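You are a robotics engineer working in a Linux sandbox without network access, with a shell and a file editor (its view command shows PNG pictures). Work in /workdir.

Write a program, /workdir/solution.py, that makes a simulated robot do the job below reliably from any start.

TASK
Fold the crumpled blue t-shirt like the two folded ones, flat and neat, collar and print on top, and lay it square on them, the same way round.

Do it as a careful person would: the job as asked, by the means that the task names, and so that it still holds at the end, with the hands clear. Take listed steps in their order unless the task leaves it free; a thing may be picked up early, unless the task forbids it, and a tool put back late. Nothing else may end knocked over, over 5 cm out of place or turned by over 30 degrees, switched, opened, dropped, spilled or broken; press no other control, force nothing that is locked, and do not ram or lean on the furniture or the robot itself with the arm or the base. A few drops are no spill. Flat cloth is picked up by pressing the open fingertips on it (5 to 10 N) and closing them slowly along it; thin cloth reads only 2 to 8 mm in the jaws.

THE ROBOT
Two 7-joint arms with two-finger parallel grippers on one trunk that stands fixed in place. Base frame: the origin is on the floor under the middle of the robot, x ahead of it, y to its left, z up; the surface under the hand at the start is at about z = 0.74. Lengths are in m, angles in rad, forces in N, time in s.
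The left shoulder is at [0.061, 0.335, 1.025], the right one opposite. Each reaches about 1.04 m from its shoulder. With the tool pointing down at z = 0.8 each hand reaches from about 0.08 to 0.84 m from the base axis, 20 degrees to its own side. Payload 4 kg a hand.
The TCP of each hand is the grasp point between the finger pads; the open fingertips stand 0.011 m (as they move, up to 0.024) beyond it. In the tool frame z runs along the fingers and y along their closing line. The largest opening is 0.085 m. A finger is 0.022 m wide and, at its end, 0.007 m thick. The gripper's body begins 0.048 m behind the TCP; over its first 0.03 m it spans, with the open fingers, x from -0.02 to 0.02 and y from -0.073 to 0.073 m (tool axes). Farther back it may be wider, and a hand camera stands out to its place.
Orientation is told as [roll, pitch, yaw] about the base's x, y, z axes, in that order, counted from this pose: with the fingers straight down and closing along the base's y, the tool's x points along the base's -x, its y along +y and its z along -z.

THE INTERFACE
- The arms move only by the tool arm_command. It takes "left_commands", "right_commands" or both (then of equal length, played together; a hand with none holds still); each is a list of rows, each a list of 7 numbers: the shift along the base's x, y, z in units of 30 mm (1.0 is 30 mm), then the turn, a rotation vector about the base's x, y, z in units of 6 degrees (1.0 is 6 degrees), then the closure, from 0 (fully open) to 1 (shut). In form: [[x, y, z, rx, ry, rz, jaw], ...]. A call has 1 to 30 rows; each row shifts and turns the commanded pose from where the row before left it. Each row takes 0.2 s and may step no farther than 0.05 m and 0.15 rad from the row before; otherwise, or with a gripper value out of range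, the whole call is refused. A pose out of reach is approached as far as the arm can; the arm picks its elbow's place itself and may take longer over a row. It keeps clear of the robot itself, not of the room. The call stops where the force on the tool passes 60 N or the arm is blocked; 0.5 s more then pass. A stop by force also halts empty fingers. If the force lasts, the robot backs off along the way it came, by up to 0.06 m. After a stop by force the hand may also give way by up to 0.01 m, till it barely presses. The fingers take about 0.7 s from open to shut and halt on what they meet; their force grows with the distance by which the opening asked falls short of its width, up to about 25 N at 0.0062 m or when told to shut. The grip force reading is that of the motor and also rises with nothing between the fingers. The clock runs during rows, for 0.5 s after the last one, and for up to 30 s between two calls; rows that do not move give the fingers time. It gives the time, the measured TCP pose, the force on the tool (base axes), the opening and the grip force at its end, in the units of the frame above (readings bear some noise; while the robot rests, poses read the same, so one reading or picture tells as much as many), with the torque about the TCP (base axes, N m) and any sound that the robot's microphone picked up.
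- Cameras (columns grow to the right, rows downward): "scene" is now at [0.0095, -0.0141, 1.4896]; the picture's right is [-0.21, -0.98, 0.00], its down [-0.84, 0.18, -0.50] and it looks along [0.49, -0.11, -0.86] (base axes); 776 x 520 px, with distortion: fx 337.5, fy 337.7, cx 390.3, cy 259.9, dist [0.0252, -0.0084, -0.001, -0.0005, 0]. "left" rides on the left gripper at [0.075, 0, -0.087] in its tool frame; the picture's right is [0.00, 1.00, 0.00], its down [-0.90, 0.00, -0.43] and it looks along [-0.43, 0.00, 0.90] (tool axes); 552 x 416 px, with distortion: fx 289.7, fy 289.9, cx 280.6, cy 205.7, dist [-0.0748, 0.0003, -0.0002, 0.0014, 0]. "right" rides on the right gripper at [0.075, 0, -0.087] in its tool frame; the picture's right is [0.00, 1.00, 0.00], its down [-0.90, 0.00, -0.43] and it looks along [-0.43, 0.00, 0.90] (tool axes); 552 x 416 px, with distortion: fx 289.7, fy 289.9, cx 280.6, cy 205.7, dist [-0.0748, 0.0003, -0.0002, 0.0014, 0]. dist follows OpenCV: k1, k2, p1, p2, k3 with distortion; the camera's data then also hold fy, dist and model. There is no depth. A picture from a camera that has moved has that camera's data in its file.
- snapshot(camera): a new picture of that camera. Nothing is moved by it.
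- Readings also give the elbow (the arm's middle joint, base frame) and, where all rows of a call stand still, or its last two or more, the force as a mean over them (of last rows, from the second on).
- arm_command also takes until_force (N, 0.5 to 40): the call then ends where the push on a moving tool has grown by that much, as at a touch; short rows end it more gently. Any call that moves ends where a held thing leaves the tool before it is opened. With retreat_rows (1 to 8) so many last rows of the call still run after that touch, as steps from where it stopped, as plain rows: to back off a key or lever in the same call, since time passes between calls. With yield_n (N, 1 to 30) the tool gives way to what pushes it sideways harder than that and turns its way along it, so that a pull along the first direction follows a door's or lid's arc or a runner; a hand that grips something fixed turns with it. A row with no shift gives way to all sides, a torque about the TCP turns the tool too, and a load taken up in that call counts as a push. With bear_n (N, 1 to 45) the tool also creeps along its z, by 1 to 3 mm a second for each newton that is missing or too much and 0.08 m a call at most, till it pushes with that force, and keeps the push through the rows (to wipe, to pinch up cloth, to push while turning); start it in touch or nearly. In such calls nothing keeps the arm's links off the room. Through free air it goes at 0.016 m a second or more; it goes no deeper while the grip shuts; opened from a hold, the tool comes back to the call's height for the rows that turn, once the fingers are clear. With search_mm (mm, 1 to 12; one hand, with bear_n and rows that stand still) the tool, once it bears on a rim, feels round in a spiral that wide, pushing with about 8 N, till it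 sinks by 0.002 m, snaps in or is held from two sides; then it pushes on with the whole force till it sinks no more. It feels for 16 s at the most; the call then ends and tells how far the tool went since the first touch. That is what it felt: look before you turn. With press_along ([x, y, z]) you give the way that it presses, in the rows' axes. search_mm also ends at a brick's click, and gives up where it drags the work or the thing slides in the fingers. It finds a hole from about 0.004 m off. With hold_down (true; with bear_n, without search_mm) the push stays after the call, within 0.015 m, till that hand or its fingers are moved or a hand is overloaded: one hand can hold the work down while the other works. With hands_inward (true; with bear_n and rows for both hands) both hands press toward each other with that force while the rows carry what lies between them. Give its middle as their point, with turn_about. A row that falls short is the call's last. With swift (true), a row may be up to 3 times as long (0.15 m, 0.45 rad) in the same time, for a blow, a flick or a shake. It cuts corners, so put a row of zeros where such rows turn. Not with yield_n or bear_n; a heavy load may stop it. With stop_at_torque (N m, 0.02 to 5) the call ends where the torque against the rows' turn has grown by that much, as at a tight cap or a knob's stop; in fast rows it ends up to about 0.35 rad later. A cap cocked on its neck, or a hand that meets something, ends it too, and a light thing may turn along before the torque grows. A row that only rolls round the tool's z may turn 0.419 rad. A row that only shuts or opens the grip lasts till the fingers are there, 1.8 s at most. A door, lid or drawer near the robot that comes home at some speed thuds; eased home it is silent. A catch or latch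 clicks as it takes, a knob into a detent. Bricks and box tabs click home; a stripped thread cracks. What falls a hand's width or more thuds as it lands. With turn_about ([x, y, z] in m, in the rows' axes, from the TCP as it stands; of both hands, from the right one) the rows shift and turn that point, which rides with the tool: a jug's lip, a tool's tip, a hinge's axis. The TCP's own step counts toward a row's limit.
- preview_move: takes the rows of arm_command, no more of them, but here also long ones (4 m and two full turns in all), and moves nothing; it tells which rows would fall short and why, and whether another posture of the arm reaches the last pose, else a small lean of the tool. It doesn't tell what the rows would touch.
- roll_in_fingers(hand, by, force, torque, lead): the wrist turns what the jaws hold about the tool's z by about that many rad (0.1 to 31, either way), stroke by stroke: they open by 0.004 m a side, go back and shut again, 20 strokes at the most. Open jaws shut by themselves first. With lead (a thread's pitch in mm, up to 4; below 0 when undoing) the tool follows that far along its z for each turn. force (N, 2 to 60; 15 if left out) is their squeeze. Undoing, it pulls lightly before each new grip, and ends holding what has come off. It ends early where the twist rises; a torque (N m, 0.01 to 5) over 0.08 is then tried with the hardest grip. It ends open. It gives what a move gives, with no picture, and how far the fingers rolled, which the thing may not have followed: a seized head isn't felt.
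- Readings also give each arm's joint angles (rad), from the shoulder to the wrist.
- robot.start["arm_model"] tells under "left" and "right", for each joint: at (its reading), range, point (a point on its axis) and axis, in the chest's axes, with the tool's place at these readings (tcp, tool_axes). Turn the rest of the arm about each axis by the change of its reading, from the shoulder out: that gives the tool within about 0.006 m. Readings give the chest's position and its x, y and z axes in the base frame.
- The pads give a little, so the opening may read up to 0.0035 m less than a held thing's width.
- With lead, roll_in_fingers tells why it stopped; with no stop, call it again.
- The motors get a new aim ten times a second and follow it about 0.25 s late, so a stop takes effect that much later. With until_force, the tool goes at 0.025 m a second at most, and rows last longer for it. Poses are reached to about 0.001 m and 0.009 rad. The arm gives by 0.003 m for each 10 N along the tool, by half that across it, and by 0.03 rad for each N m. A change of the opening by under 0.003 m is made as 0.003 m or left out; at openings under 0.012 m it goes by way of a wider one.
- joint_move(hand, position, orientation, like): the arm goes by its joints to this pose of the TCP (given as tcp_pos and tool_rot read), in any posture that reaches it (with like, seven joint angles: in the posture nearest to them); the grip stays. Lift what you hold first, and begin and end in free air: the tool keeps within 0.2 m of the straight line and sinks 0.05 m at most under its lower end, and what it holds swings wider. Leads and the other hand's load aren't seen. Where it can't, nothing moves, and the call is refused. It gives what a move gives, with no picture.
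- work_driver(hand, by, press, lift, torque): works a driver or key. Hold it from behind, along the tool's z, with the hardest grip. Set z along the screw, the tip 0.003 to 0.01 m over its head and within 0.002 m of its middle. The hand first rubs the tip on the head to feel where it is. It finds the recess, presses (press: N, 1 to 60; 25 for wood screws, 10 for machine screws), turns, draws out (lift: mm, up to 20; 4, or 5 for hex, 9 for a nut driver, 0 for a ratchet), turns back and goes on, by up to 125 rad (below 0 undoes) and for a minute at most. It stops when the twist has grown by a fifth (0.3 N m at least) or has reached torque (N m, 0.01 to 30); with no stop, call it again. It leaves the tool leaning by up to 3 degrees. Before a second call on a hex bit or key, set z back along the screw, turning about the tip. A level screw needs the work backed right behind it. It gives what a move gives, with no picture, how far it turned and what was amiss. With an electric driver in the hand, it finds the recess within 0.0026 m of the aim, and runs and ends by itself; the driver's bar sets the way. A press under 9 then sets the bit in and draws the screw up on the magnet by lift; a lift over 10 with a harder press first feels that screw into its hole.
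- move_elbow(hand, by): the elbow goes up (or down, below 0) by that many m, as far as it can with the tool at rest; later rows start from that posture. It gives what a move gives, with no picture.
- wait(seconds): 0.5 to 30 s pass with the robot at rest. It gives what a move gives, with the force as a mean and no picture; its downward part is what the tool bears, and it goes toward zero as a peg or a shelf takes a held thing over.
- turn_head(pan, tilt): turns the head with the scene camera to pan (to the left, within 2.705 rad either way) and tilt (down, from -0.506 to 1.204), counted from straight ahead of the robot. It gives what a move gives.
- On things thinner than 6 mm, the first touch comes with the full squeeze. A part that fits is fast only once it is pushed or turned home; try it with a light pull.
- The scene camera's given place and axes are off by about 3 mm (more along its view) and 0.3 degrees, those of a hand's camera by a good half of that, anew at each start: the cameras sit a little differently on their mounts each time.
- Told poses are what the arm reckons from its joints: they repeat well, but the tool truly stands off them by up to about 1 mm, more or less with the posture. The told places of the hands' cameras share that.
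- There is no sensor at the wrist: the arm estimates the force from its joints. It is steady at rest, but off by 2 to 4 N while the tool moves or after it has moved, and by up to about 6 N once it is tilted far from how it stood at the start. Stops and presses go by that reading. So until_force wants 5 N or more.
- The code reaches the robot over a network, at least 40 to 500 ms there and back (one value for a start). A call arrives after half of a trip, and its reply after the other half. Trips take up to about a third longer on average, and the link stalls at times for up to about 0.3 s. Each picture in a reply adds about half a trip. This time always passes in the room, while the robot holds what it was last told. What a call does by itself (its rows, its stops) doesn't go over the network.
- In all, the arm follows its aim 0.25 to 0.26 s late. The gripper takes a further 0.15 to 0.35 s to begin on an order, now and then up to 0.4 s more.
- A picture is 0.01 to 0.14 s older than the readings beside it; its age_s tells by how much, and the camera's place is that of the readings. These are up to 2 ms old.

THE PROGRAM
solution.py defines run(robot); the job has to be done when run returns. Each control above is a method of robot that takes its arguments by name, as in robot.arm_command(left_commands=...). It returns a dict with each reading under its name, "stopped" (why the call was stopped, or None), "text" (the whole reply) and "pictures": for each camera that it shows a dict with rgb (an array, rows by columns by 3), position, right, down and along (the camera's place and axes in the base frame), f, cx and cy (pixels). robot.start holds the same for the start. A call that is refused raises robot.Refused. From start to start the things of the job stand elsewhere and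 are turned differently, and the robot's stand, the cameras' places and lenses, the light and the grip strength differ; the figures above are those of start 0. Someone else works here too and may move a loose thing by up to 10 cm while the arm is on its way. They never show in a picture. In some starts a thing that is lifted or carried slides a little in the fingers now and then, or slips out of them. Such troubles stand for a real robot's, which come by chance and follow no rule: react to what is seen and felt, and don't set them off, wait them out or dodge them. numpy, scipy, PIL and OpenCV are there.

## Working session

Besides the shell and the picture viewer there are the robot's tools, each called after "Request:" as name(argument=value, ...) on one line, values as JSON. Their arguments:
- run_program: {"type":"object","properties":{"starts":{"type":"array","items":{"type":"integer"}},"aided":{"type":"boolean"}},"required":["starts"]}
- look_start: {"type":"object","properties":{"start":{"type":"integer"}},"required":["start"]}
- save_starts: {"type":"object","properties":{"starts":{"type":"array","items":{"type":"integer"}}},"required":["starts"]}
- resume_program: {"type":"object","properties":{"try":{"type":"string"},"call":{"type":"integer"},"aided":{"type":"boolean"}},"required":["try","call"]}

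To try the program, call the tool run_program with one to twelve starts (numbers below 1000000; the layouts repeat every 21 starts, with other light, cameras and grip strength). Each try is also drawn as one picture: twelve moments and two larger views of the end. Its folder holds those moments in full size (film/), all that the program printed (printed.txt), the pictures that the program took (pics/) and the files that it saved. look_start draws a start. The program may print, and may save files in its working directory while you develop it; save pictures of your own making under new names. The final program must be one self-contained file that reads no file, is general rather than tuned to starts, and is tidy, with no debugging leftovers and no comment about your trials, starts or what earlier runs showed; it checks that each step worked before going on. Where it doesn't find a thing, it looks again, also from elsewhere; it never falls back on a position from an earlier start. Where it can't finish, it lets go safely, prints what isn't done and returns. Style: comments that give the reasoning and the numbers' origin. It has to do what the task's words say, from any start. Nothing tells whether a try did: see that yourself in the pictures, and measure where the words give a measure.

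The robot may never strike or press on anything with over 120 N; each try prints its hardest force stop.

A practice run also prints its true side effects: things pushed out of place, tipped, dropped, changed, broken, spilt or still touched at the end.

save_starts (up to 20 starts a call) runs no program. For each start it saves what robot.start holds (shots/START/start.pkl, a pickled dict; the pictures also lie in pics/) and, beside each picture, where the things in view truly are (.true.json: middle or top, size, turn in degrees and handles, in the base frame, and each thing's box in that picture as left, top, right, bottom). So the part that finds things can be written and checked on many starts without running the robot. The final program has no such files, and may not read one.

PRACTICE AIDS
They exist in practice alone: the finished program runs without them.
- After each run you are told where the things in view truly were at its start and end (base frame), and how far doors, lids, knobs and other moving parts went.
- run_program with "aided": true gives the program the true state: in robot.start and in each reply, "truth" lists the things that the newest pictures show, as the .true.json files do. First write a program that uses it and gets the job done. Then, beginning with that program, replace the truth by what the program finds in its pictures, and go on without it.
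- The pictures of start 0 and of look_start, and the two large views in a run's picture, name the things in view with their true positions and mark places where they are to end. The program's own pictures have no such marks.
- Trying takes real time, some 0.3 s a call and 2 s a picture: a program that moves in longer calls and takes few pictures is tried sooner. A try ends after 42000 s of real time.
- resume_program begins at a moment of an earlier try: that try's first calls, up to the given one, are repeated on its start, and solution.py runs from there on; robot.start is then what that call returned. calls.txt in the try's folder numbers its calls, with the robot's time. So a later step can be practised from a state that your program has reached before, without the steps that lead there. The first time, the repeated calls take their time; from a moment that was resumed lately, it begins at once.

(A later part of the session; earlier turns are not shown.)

View /workdir/dev/m.jpg

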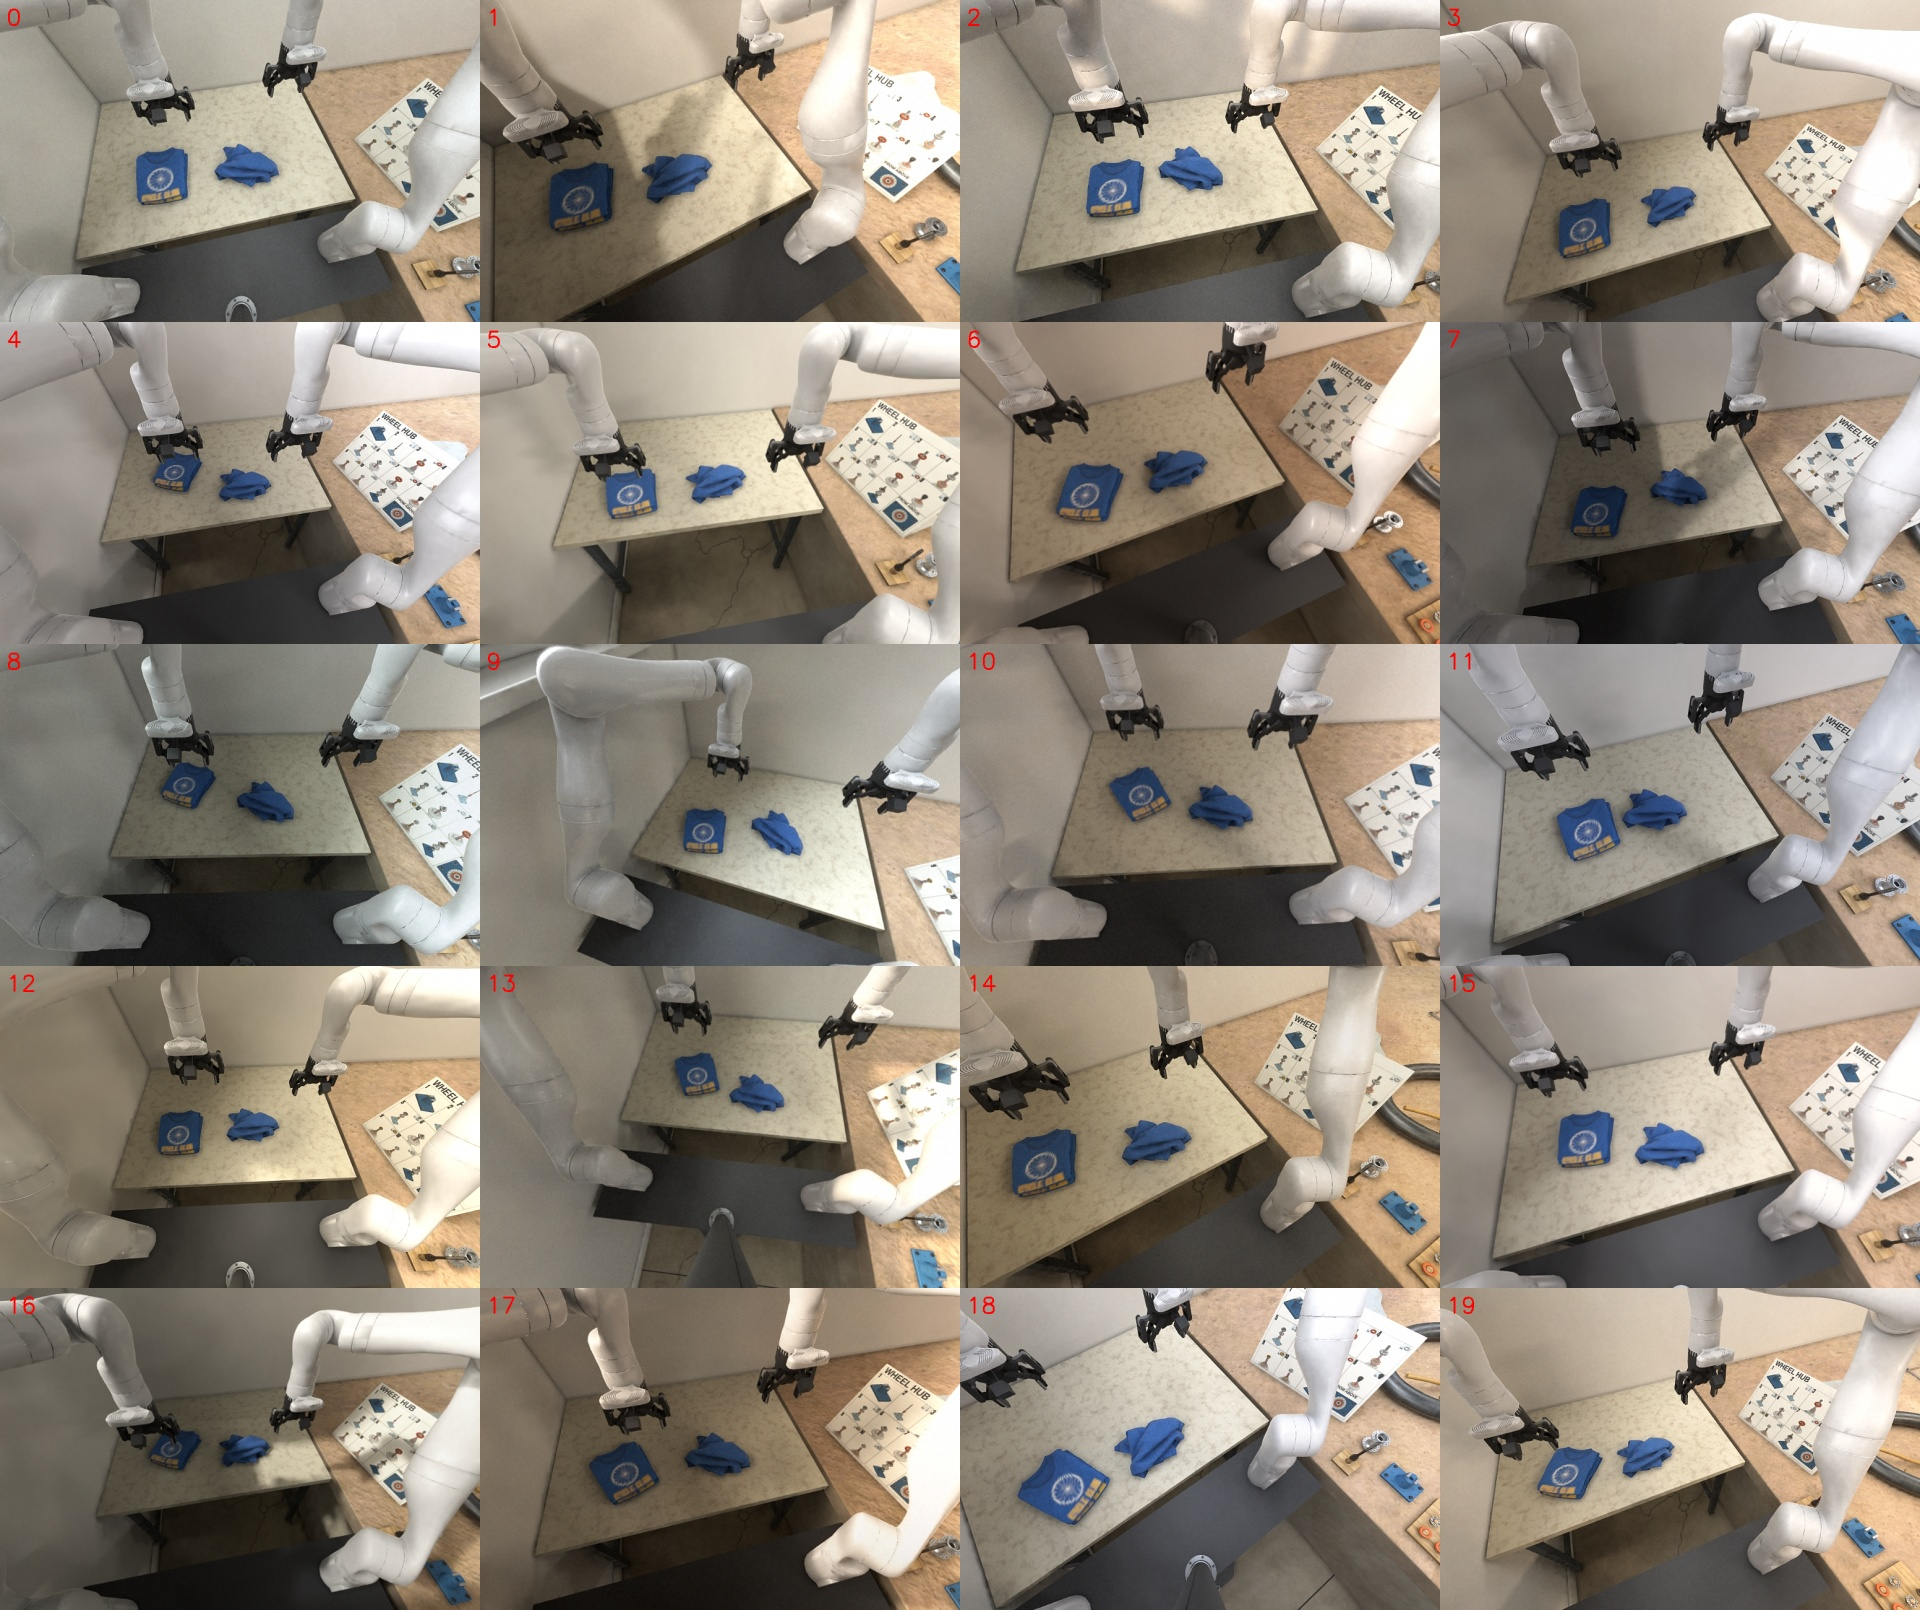

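```bash
cd /workdir; cat > dev/u.py <<'E'
import pickle, cv2, numpy as np, json
def project(p,P):
    P=np.asarray(P,float)-np.asarray(p['position'])
    z=P@np.asarray(p['along']); x=P@np.asarray(p['right'])/z; y=P@np.asarray(p['down'])/z
    k1,k2,p1,p2,k3=p['dist']; r2=x*x+y*y
    g=1+k1*r2+k2*r2**2+k3*r2**3
    u=x*g+2*p1*x*y+p2*(r2+2*x*x); v=y*g+p1*(r2+2*y*y)+2*p2*x*y
    bad=(z<=0.01)|(r2>3)
    return np.where(bad,-1e4,u*p['f']+p['cx']),np.where(bad,-1e4,v*p['fy']+p['cy'])
def top(p,z=0.74,x0=0.05,x1=1.1,y0=-0.65,y1=0.75,res=0.002):
    xs=np.arange(x1,x0,-res); ys=np.arange(y1,y0,-res)
    X,Y=np.meshgrid(xs,ys,indexing='ij')
    u,v=project(p,np.stack([X,Y,np.full_like(X,z)],-1))
    return cv2.remap(p['rgb'],u.astype('f4'),v.astype('f4'),cv2.INTER_CUBIC)
def grid(im,x1,y1,res,step=0.1):
    im=im.copy()
    for x in np.arange(-1,2,step):
        r=int(round((x1-x)/res))
        if 0<=r<im.shape[0]: cv2.line(im,(0,r),(8,r),(0,0,255),1); cv2.putText(im,f'{x:.1f}',(10,r+4),0,0.35,(0,0,255),1)
    for y in np.arange(-1,2,step):
        c=int(round((y1-y)/res))
        if 0<=c<im.shape[1]: cv2.line(im,(c,0),(c,8),(0,0,255),1); cv2.putText(im,f'{y:.1f}',(c-10,20),0,0.35,(0,0,255),1)
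    return im
def loadpic(base):
    p=json.load(open(base+'.json')); p['rgb']=cv2.imread(base+'.png')[:,:,::-1].copy()
    for k in ('position','right','down','along'): p[k]=np.array(p[k])
    return p
E
python3 -c "
import sys; sys.path.insert(0,'dev')
from u import *
ims=[]
for i in range(20):
    s=pickle.load(open(f'shots/{i}/start.pkl','rb'))
    im=top(s['pictures']['scene'],res=0.003)[:,:,::-1].copy()
    im=grid(im,1.1,0.75,0.003,0.2)
    cv2.putText(im,str(i),(40,60),0,1.2,(0,0,255),2)
    ims.append(im)
cv2.imwrite('dev/m.jpg',np.vstack([np.hstack(ims[r*4:r*4+4]) for r in range(5)]))
s=pickle.load(open(f'shots/0/start.pkl','rb'))
cv2.imwrite('dev/a.png',cv2.resize(s['pictures']['left']['rgb'][:230,:500,::-1],None,fx=3,fy=3,interpolation=cv2.INTER_CUBIC))
"
```

```text
(no output)
```

View /workdir/dev/m.jpg

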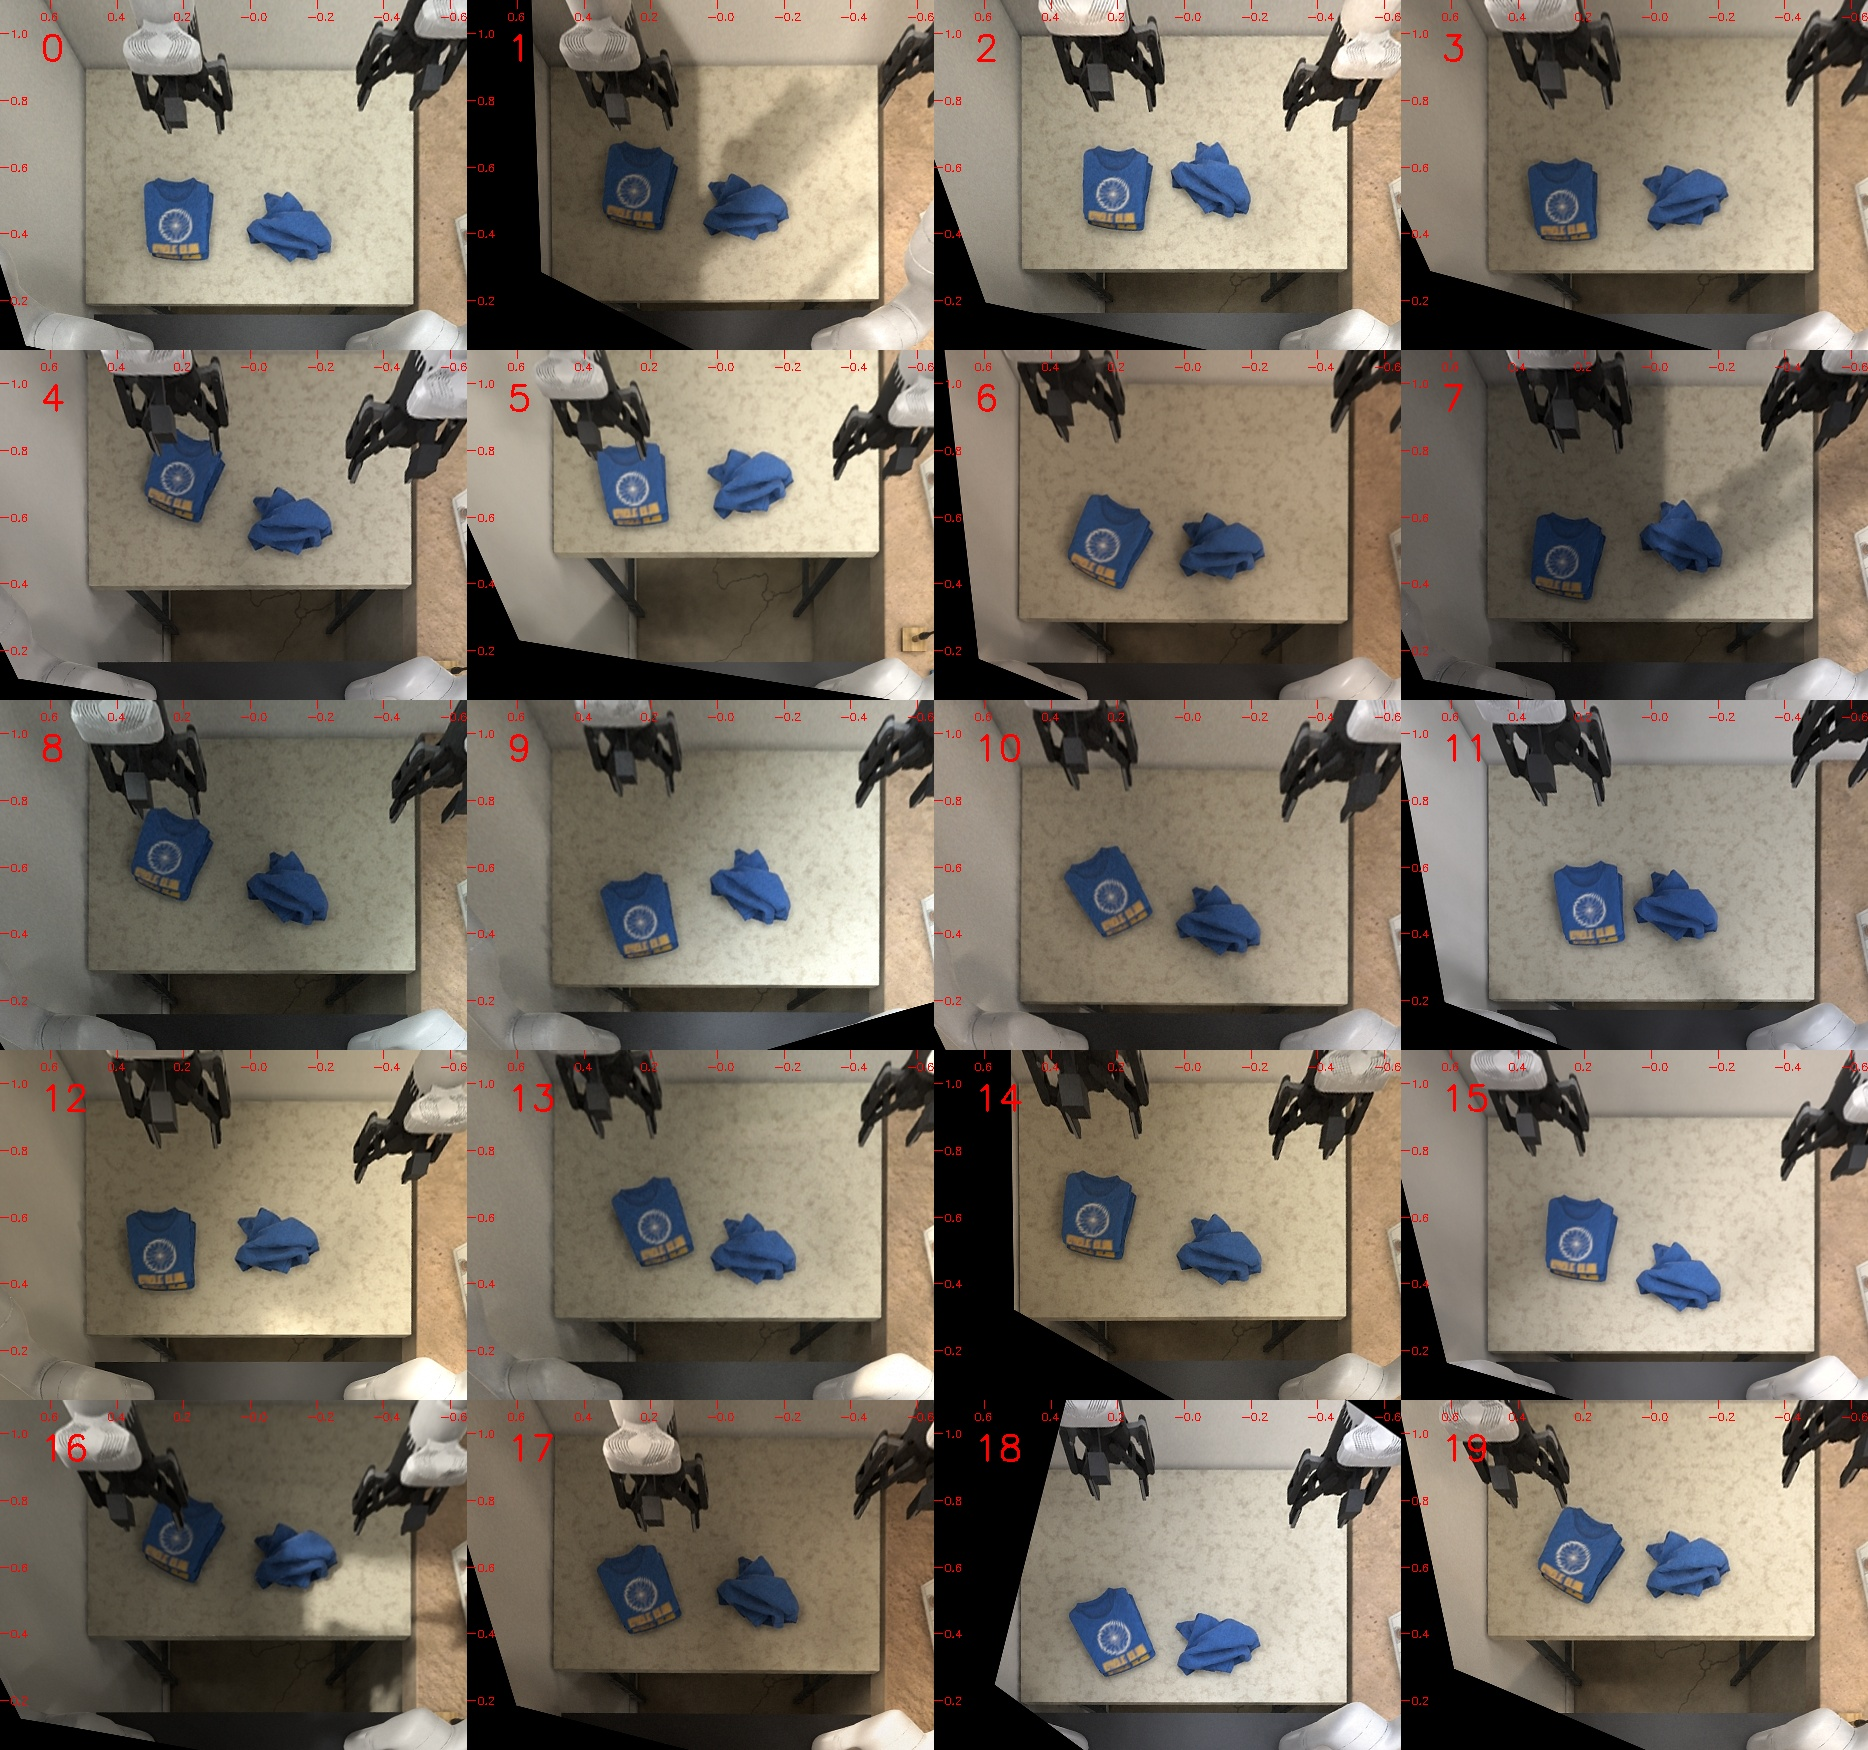

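View /workdir/dev/a.png

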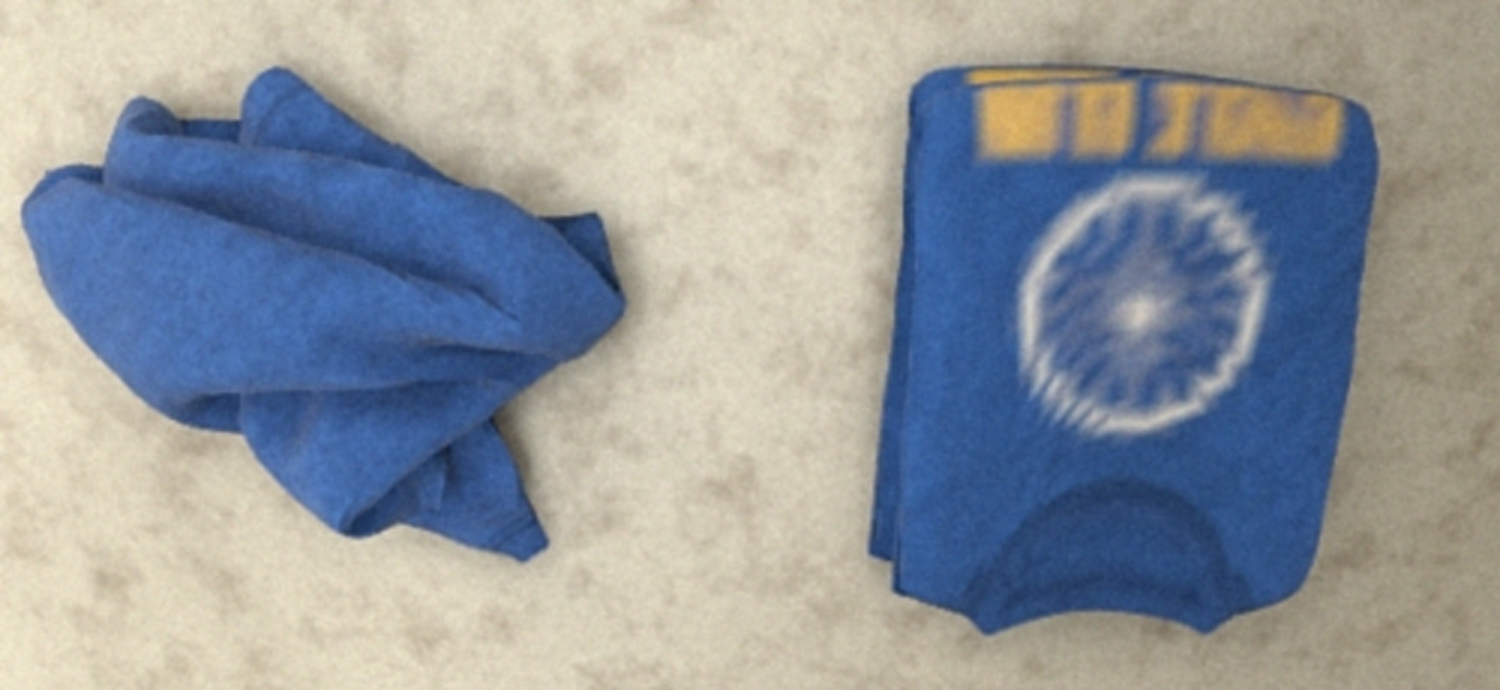

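Request:
run_program(starts=[0], aided=true)

```text
start 0: the program ran to its end; ended at 29 s after 9 calls; force stops 0; side effects: club tee is still touched; picture: runs/002_start0/film.png
truly, at the start (base frame, m): blue t-shirt middle [0.405, -0.12, 0.765], its own corners (two of the hem, then the upper outer ends) [[0.338, -0.109, 0.742], [0.399, -0.144, 0.767], [0.397, -0.037, 0.741], [0.37, -0.192, 0.741]], the middle of its top edge [0.487, -0.061, 0.741], 21% lying open; folded blue t-shirt middle [0.44, 0.208, 0.771], turned -90.0 degrees; folded blue t-shirt middle [0.439, 0.199, 0.75], turned -92.0 degrees
truly, at the end (base frame, m): blue t-shirt middle [0.489, -0.102, 0.978], its own corners (two of the hem, then the upper outer ends) [[0.492, -0.116, 0.747], [0.466, -0.075, 0.785], [0.422, -0.087, 1.025], [0.504, -0.052, 0.922]], the middle of its top edge [0.492, -0.082, 1.171], 10% lying open; folded blue t-shirt middle [0.44, 0.208, 0.771], turned -90.0 degrees; folded blue t-shirt middle [0.439, 0.199, 0.75], turned -92.0 degrees
rist_force: [0.7, 0.4, 7.7]
right_mean force: [0.86, -0.3, 7.85]
right_moment: [-0.37, 0.33, 0.07]
right_opening: 0.0031
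right_grasp_force: 25.0
right_joint angles: [0.086, 1.049, -0.86, 1.515, 0.897, 1.004, 1.943]
right_elbow: [0.422, -0.3071, 1.239]
right joints allow a turn about the tool's z of: [6.283, -1.222]
chest position: [-0.0004, 0.0001, 1.0248]
chest axes: [[1.0, 0.0, 0.0001], [0.0, 1.0, 0.0], [-0.0001, 0.0, 1.0]]
head pan, tilt: [-0.211, 1.042]
[246s t=27.1] go lift stopped=None pics=[]
     left [0.4498, 0.2498, 1.1006] [0.0, 0.0, 0.0] F [0.0, 0.5, -0.6] o 0.085 0.0 elb [0.154, 0.353, 1.4341]
     right [0.513, -0.0997, 1.2113] [-0.003, -0.002, -0.003] F [1.3, 0.3, 0.3] o 0.0031 24.7 elb [0.2829, -0.2559, 1.3741]
     truth {'own_corners': [[0.494, -0.118, 0.747], [0.466, -0.076, 0.784], [0.422, -0.087, 1.025], [0.505, -0.051, 0.922]], 'neck': [0.492, -0.082, 1.171], 'lies_open': 0.1, 'top_z': 1.206}
time_s: 27.1
left_tcp_pos: [0.4498, 0.2498, 1.1006]
left_tool_rot: [0.0, 0.0, 0.0]
left_wrist_force: [0.0, 0.5, -0.6]
left_moment: [-0.18, 0.04, -0.23]
left_opening: 0.085
left_grasp_force: 0.0
left_joint angles: [-0.178, 0.239, -0.494, 1.44, 0.113, 1.491, 2.827]
left_elbow: [0.154, 0.353, 1.4341]
right_tcp_pos: [0.513, -0.0997, 1.2113]
right_tool_rot: [-0.003, -0.002, -0.003]
right_wrist_force: [1.3, 0.3, 0.3]
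right_moment: [-0.1, 0.11, 0.04]
right_opening: 0.0031
right_grasp_force: 24.7
right_joint angles: [0.344, 0.599, -0.426, 0.52, 0.269, 2.051, 2.562]
right_elbow: [0.2829, -0.2559, 1.3741]
right hand out of reach, approached as far as the arm can: row 11 (row 11: joint 6 at its end (1 is at the shoulder); short by 0.007 m and 0.0 rad)
right joints allow a turn about the tool's z of: [5.76, -0.524]
chest position: [-0.0003, 0.0001, 1.0248]
chest axes: [[1.0, 0.0, 0.0], [0.0, 1.0, 0.0], [0.0, 0.0, 1.0]]
head pan, tilt: [-0.211, 1.042]
snap scene 252s
     truth {'own_corners': [[0.49, -0.115, 0.747], [0.465, -0.075, 0.785], [0.422, -0.088, 1.026], [0.503, -0.052, 0.922]], 'neck': [0.492, -0.082, 1.171], 'lies_open': 0.1, 'top_z': 1.206}
snap left 257s
     truth {'own_corners': [[0.492, -0.117, 0.747], [0.467, -0.075, 0.785], [0.422, -0.087, 1.025], [0.505, -0.052, 0.922]], 'neck': [0.492, -0.082, 1.171], 'lies_open': 0.1, 'top_z': 1.206}
snap right 263s
     truth {'own_corners': [[0.492, -0.116, 0.747], [0.465, -0.075, 0.785], [0.422, -0.087, 1.026], [0.504, -0.052, 0.922]], 'neck': [0.492, -0.082, 1.171], 'lies_open': 0.1, 'top_z': 1.206}
```

```bash
cd /workdir; ls -R runs; cat runs/002_start0/printed.txt | head -120; cat runs/002_start0/calls.txt
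```

```text
runs:
002_start0

runs/002_start0:
calls.txt
film
film.png
pics
printed.txt
solution.py

runs/002_start0/film:
00_0s.png
01_5s.png
02_5s.png
03_11s.png
04_11s.png
05_22s.png
06_22s.png
07_27s.png
08_27s.png
09_27s.png
10_27s.png
11_29s.png

runs/002_start0/pics:
000_left.json
000_left.png
000_right.json
000_right.png
000_scene.json
000_scene.png
011_scene.json
011_scene.png
012_left.json
012_left.png
013_right.json
013_right.png
/workdir/runs/002_start0 [{'name': 'blue t-shirt', 'centre': [0.405, -0.12, 0.765], 'corners': [[0.524, -0.055, 0.745], [0.408, 0.009, 0.761], [0.322, -0.183, 0.751], [0.385, -0.237, 0.758]], 'top_z': 0.813, 'own_corners': [[0.338, -0.109, 0.742], [0.399, -0.144, 0.767], [0.397, -0.037, 0.741], [0.37, -0.192, 0.741]], 'lies_open': 0.21, 'neck': [0.487, -0.061, 0.741]}, {'name': 'folded blue t-shirt', 'centre': [0.44, 0.208, 0.771], 'size': [0.189, 0.229, 0.021], 'yaw': -90.0, 'tilt': 0, 'foot_top_z': [0.761, 0.782]}, {'name': 'folded blue t-shirt', 'centre': [0.439, 0.199, 0.75], 'size': [0.189, 0.229, 0.021], 'yaw': -92.0, 'tilt': 0, 'foot_top_z': [0.738, 0.762]}]
[4s t=2.3] go  stopped=None pics=[]
     left [0.4497, 0.2501, 1.1007] [-0.002, 0.0, 0.0] F [-0.6, 0.1, -1.1] o 0.085 0.1 elb [0.153, 0.353, 1.4339]
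     right [0.349, -0.3802, 0.8] [0.002, 0.002, -0.002] F [0.2, 0.4, 1.1] o 0.085 0.1 elb [0.2249, -0.5409, 1.3488]
     truth {'own_corners': [[0.338, -0.109, 0.742], [0.399, -0.144, 0.767], [0.397, -0.037, 0.741], [0.37, -0.192, 0.741]], 'neck': [0.487, -0.061, 0.741], 'lies_open': 0.21, 'top_z': 0.813}
time_s: 2.3
left_tcp_pos: [0.4497, 0.2501, 1.1007]
left_tool_rot: [-0.002, 0.0, 0.0]
left_wrist_force: [-0.6, 0.1, -1.1]
left_moment: [-0.05, -0.04, -0.13]
left_opening: 0.085
left_grasp_force: 0.1
left_joint angles: [-0.18, 0.237, -0.494, 1.442, 0.112, 1.491, 2.829]
left_elbow: [0.153, 0.353, 1.4339]
right_tcp_pos: [0.349, -0.3802, 0.8]
right_tool_rot: [0.002, 0.002, -0.002]
right_wrist_force: [0.2, 0.4, 1.1]
right_moment: [-0.1, 0.11, -0.01]
right_opening: 0.085
right_grasp_force: 0.1
right_joint angles: [-0.878, 0.703, -0.993, 2.307, 1.021, 0.686, 2.253]
right_elbow: [0.2249, -0.5409, 1.3488]
left joints allow a turn about the tool's z of: [1.047, -6.109]
right joints allow a turn about the tool's z of: [6.283, -1.047]
chest position: [-0.0003, 0.0001, 1.0248]
chest axes: [[1.0, 0.0, 0.0], [0.0, 1.0, 0.0], [0.0, 0.0, 1.0]]
head pan, tilt: [-0.211, 1.042]
dict_keys(['stopped', 'text', 'time_s', 'left_tcp_pos', 'left_tool_rot', 'left_wrist_force', 'left_moment', 'left_opening', 'left_grasp_force', 'left_joint angles', 'left_elbow', 'right_tcp_pos', 'right_tool_rot', 'right_wrist_force', 'right_moment', 'right_opening', 'right_grasp_force', 'right_joint angles', 'right_elbow', "left joints allow a turn about the tool's z of", "right joints allow a turn about the tool's z of", 'chest position', 'chest axes', 'head pan, tilt', 'truth', 'pictures'])
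[9s t=5.5] go touch stopped=stopped in row 2 (right hand): the force on the tool changed by as much as was asked; the commanded pose now lies on the row's line, as far along as the tool got pics=[]
     left [0.4499, 0.2498, 1.1005] [0.0, 0.0, 0.0] F [-0.7, 0.2, -0.9] o 0.085 0.0 elb [0.154, 0.353, 1.4341]
     right [0.3508, -0.3794, 0.7507] [0.0, 0.002, -0.002] F [1.0, -0.5, 2.4] o 0.085 0.4 elb [0.2749, -0.537, 1.3209]
     truth {'own_corners': [[0.338, -0.109, 0.742], [0.399, -0.144, 0.767], [0.397, -0.037, 0.741], [0.37, -0.192, 0.741]], 'neck': [0.487, -0.061, 0.741], 'lies_open': 0.21, 'top_z': 0.813}
time_s: 5.5
left_tcp_pos: [0.4499, 0.2498, 1.1005]
left_tool_rot: [0.0, 0.0, 0.0]
left_wrist_force: [-0.7, 0.2, -0.9]
left_moment: [-0.08, -0.05, -0.14]
left_opening: 0.085
left_grasp_force: 0.0
left_joint angles: [-0.178, 0.239, -0.494, 1.44, 0.113, 1.491, 2.827]
left_elbow: [0.154, 0.353, 1.4341]
right_tcp_pos: [0.3508, -0.3794, 0.7507]
right_tool_rot: [0.0, 0.002, -0.002]
right_wrist_force: [1.0, -0.5, 2.4]
right_moment: [-0.04, 0.15, 0.05]
right_opening: 0.085
right_grasp_force: 0.4
right_joint angles: [-0.74, 0.799, -0.803, 2.337, 1.272, 0.571, 2.035]
right_elbow: [0.2749, -0.537, 1.3209]
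right joints allow a turn about the tool's z of: [6.283, -1.047]
chest position: [-0.0003, 0.0001, 1.0248]
chest axes: [[1.0, 0.0, 0.0], [0.0, 1.0, 0.0], [0.0, 0.0, 1.0]]
head pan, tilt: [-0.211, 1.042]
stopped in row 2 (right hand): the force on the tool changed by as much as was asked; the commanded pose now lies on the row's line, as far along as the tool got
[16s t=9.1] go  stopped=None pics=[]
     left [0.4498, 0.2497, 1.1006] [0.0, 0.0, 0.0] F [-0.4, 0.0, -0.9] o 0.085 0.1 elb [0.154, 0.353, 1.4341]
     right [0.5151, -0.0545, 0.774] [-0.003, -0.002, -0.002] F [2.2, 2.0, 1.6] o 0.085 0.0 elb [0.4189, -0.3069, 1.2431]
     truth {'own_corners': [[0.338, -0.109, 0.742], [0.399, -0.144, 0.767], [0.397, -0.037, 0.741], [0.37, -0.192, 0.741]], 'neck': [0.487, -0.061, 0.741], 'lies_open': 0.21, 'top_z': 0.813}
[35s t=11.4] go touch stopped=stopped in row 1 (right hand): the force on the tool changed by as much as was asked; the commanded pose now lies on the row's line, as far along as the tool got pics=[]
     left [0.4498, 0.2498, 1.1005] [0.0, 0.0, 0.0] F [-0.1, 0.3, -1.0] o 0.085 0.0 elb [0.154, 0.353, 1.4341]
     right [0.5141, -0.0551, 0.7518] [-0.005, -0.002, 0.0] F [2.1, 1.2, 3.0] o 0.085 0.2 elb [0.4251, -0.302, 1.2319]
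     truth {'own_corners': [[0.338, -0.109, 0.742], [0.399, -0.144, 0.767], [0.397, -0.037, 0.741], [0.37, -0.192, 0.741]], 'neck': [0.487, -0.061, 0.741], 'lies_open': 0.21, 'top_z': 0.813}
[184s t=22.0] go pinch stopped=None pics=[]
     left [0.4497, 0.2497, 1.1006] [0.0, 0.0, 0.0] F [0.0, 0.2, -1.0] o 0.085 0.1 elb [0.154, 0.353, 1.4341]
     right [0.5159, -0.0556, 0.7651] [0.0, -0.004, 0.002] F [0.7, 0.4, 7.7] o 0.0031 25.0 elb [0.422, -0.3071, 1.239]
     truth {'own_corners': [[0.339, -0.109, 0.742], [0.402, -0.144, 0.767], [0.396, -0.036, 0.741], [0.371, -0.192, 0.741]], 'neck': [0.486, -0.048, 0.749], 'lies_open': 0.21, 'top_z': 0.811}
time_s: 22.0
left_tcp_pos: [0.4497, 0.2497, 1.1006]
left_tool_rot: [0.0, 0.0, 0.0]
left_wrist_force: [0.0, 0.2, -1.0]
left_mean force: [-0.07, 0.2, -0.99]
left_moment: [-0.1, 0.06, -0.22]
left_opening: 0.085
left_grasp_force: 0.1
left_joint angles: [-0.178, 0.239, -0.494, 1.44, 0.113, 1.491, 2.827]
left_elbow: [0.154, 0.353, 1.4341]
right_tcp_pos: [0.5159, -0.0556, 0.7651]
right_tool_rot: [0.0, -0.004, 0.002]
right_wrist_force: [0.7, 0.4, 7.7]
right_mean force: [0.86, -0.3, 7.85]
right_moment: [-0.37, 0.33, 0.07]
right_opening: 0.0031
right_grasp_force: 25.0
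right_joint angles: [0.086, 1.049, -0.86, 1.515, 0.897, 1.004, 1.943]
right_elbow: [0.422, -0.3071, 1.239]
right joints allow a turn about the tool's z of: [6.283, -1.222]
chest position: [-0.0004, 0.0001, 1.0248]
chest axes: [[1.0, 0.0, 0.0001], [0.0, 1.0, 0.0], [-0.0001, 0.0, 1.0]]
head pan, tilt: [-0.211, 1.042]
[246s t=27.1] go lift stopped=None pics=[]
     left [0.4498, 0.2498, 1.1006] [0.0, 0.0, 0.0] F [0.0, 0.5, -0.6] o 0.085 0.0 elb [0.154, 0.353, 1.4341]
     right [0.513, -0.0997, 1.2113] [-0.003, -0.002, -0.003] F [1.3, 0.3, 0.3] o 0.0031 24.7 elb [0.2829, -0.2559, 1.3741]
     truth {'own_corners': [[0.494, -0.118, 0.747], [0.466, -0.076, 0.784], [0.422, -0.087, 1.025], [0.505, -0.051, 0.922]], 'neck': [0.492, -0.082, 1.171], 'lies_open': 0.1, 'top_z': 1.206}
time_s: 27.1
left_tcp_pos: [0.4498, 0.2498, 1.1006]
left_tool_rot: [0.0, 0.0, 0.0]
left_wrist_force: [0.0, 0.5, -0.6]
left_moment: [-0.18, 0.04, -0.23]
left_opening: 0.085
left_grasp_force: 0.0
left_joint angles: [-0.178, 0.239, -0.494, 1.44, 0.113, 1.491, 2.827]
left_elbow: [0.154, 0.353, 1.4341]
right_tcp_pos: [0.513, -0.0997, 1.2113]
right_tool_rot: [-0.003, -0.002, -0.003]
right_wrist_force: [1.3, 0.3, 0.3]
right_moment: [-0.1, 0.11, 0.04]
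right_opening: 0.0031
right_grasp_force: 24.7
right_joint angles: [0.344, 0.599, -0.426, 0.52, 0.269, 2.051, 2.562]
right_elbow: [0.2829, -0.2559, 1.3741]
right hand out of reach, approached as far as the arm can: row 11 (row 11: joint 6 at its end (1 is at the shoulder); short by 0.007 m and 0.0 rad)
right joints allow a turn about the tool's z of: [5.76, -0.524]
chest position: [-0.0003, 0.0001, 1.0248]
chest axes: [[1.0, 0.0, 0.0], [0.0, 1.0, 0.0], [0.0, 0.0, 1.0]]
head pan, tilt: [-0.211, 1.042]
snap scene 252s
     truth {'own_corners': [[0.49, -0.115, 0.747], [0.465, -0.075, 0.785], [0.422, -0.088, 1.026], [0.503, -0.052, 0.922]], 'neck': [0.492, -0.082, 1.171], 'lies_open': 0.1, 'top_z': 1.206}
snap left 257s
     truth {'own_corners': [[0.492, -0.117, 0.747], [0.467, -0.075, 0.785], [0.422, -0.087, 1.025], [0.505, -0.052, 0.922]], 'neck': [0.492, -0.082, 1.171], 'lies_open': 0.1, 'top_z': 1.206}
snap right 263s
1 2.3 s arm_command
2 5.5 s arm_command
3 9.1 s arm_command
4 11.4 s arm_command
5 22.0 s arm_command
6 27.1 s arm_command
7 27.4 s snapshot
8 27.9 s snapshot
9 28.4 s snapshot
```

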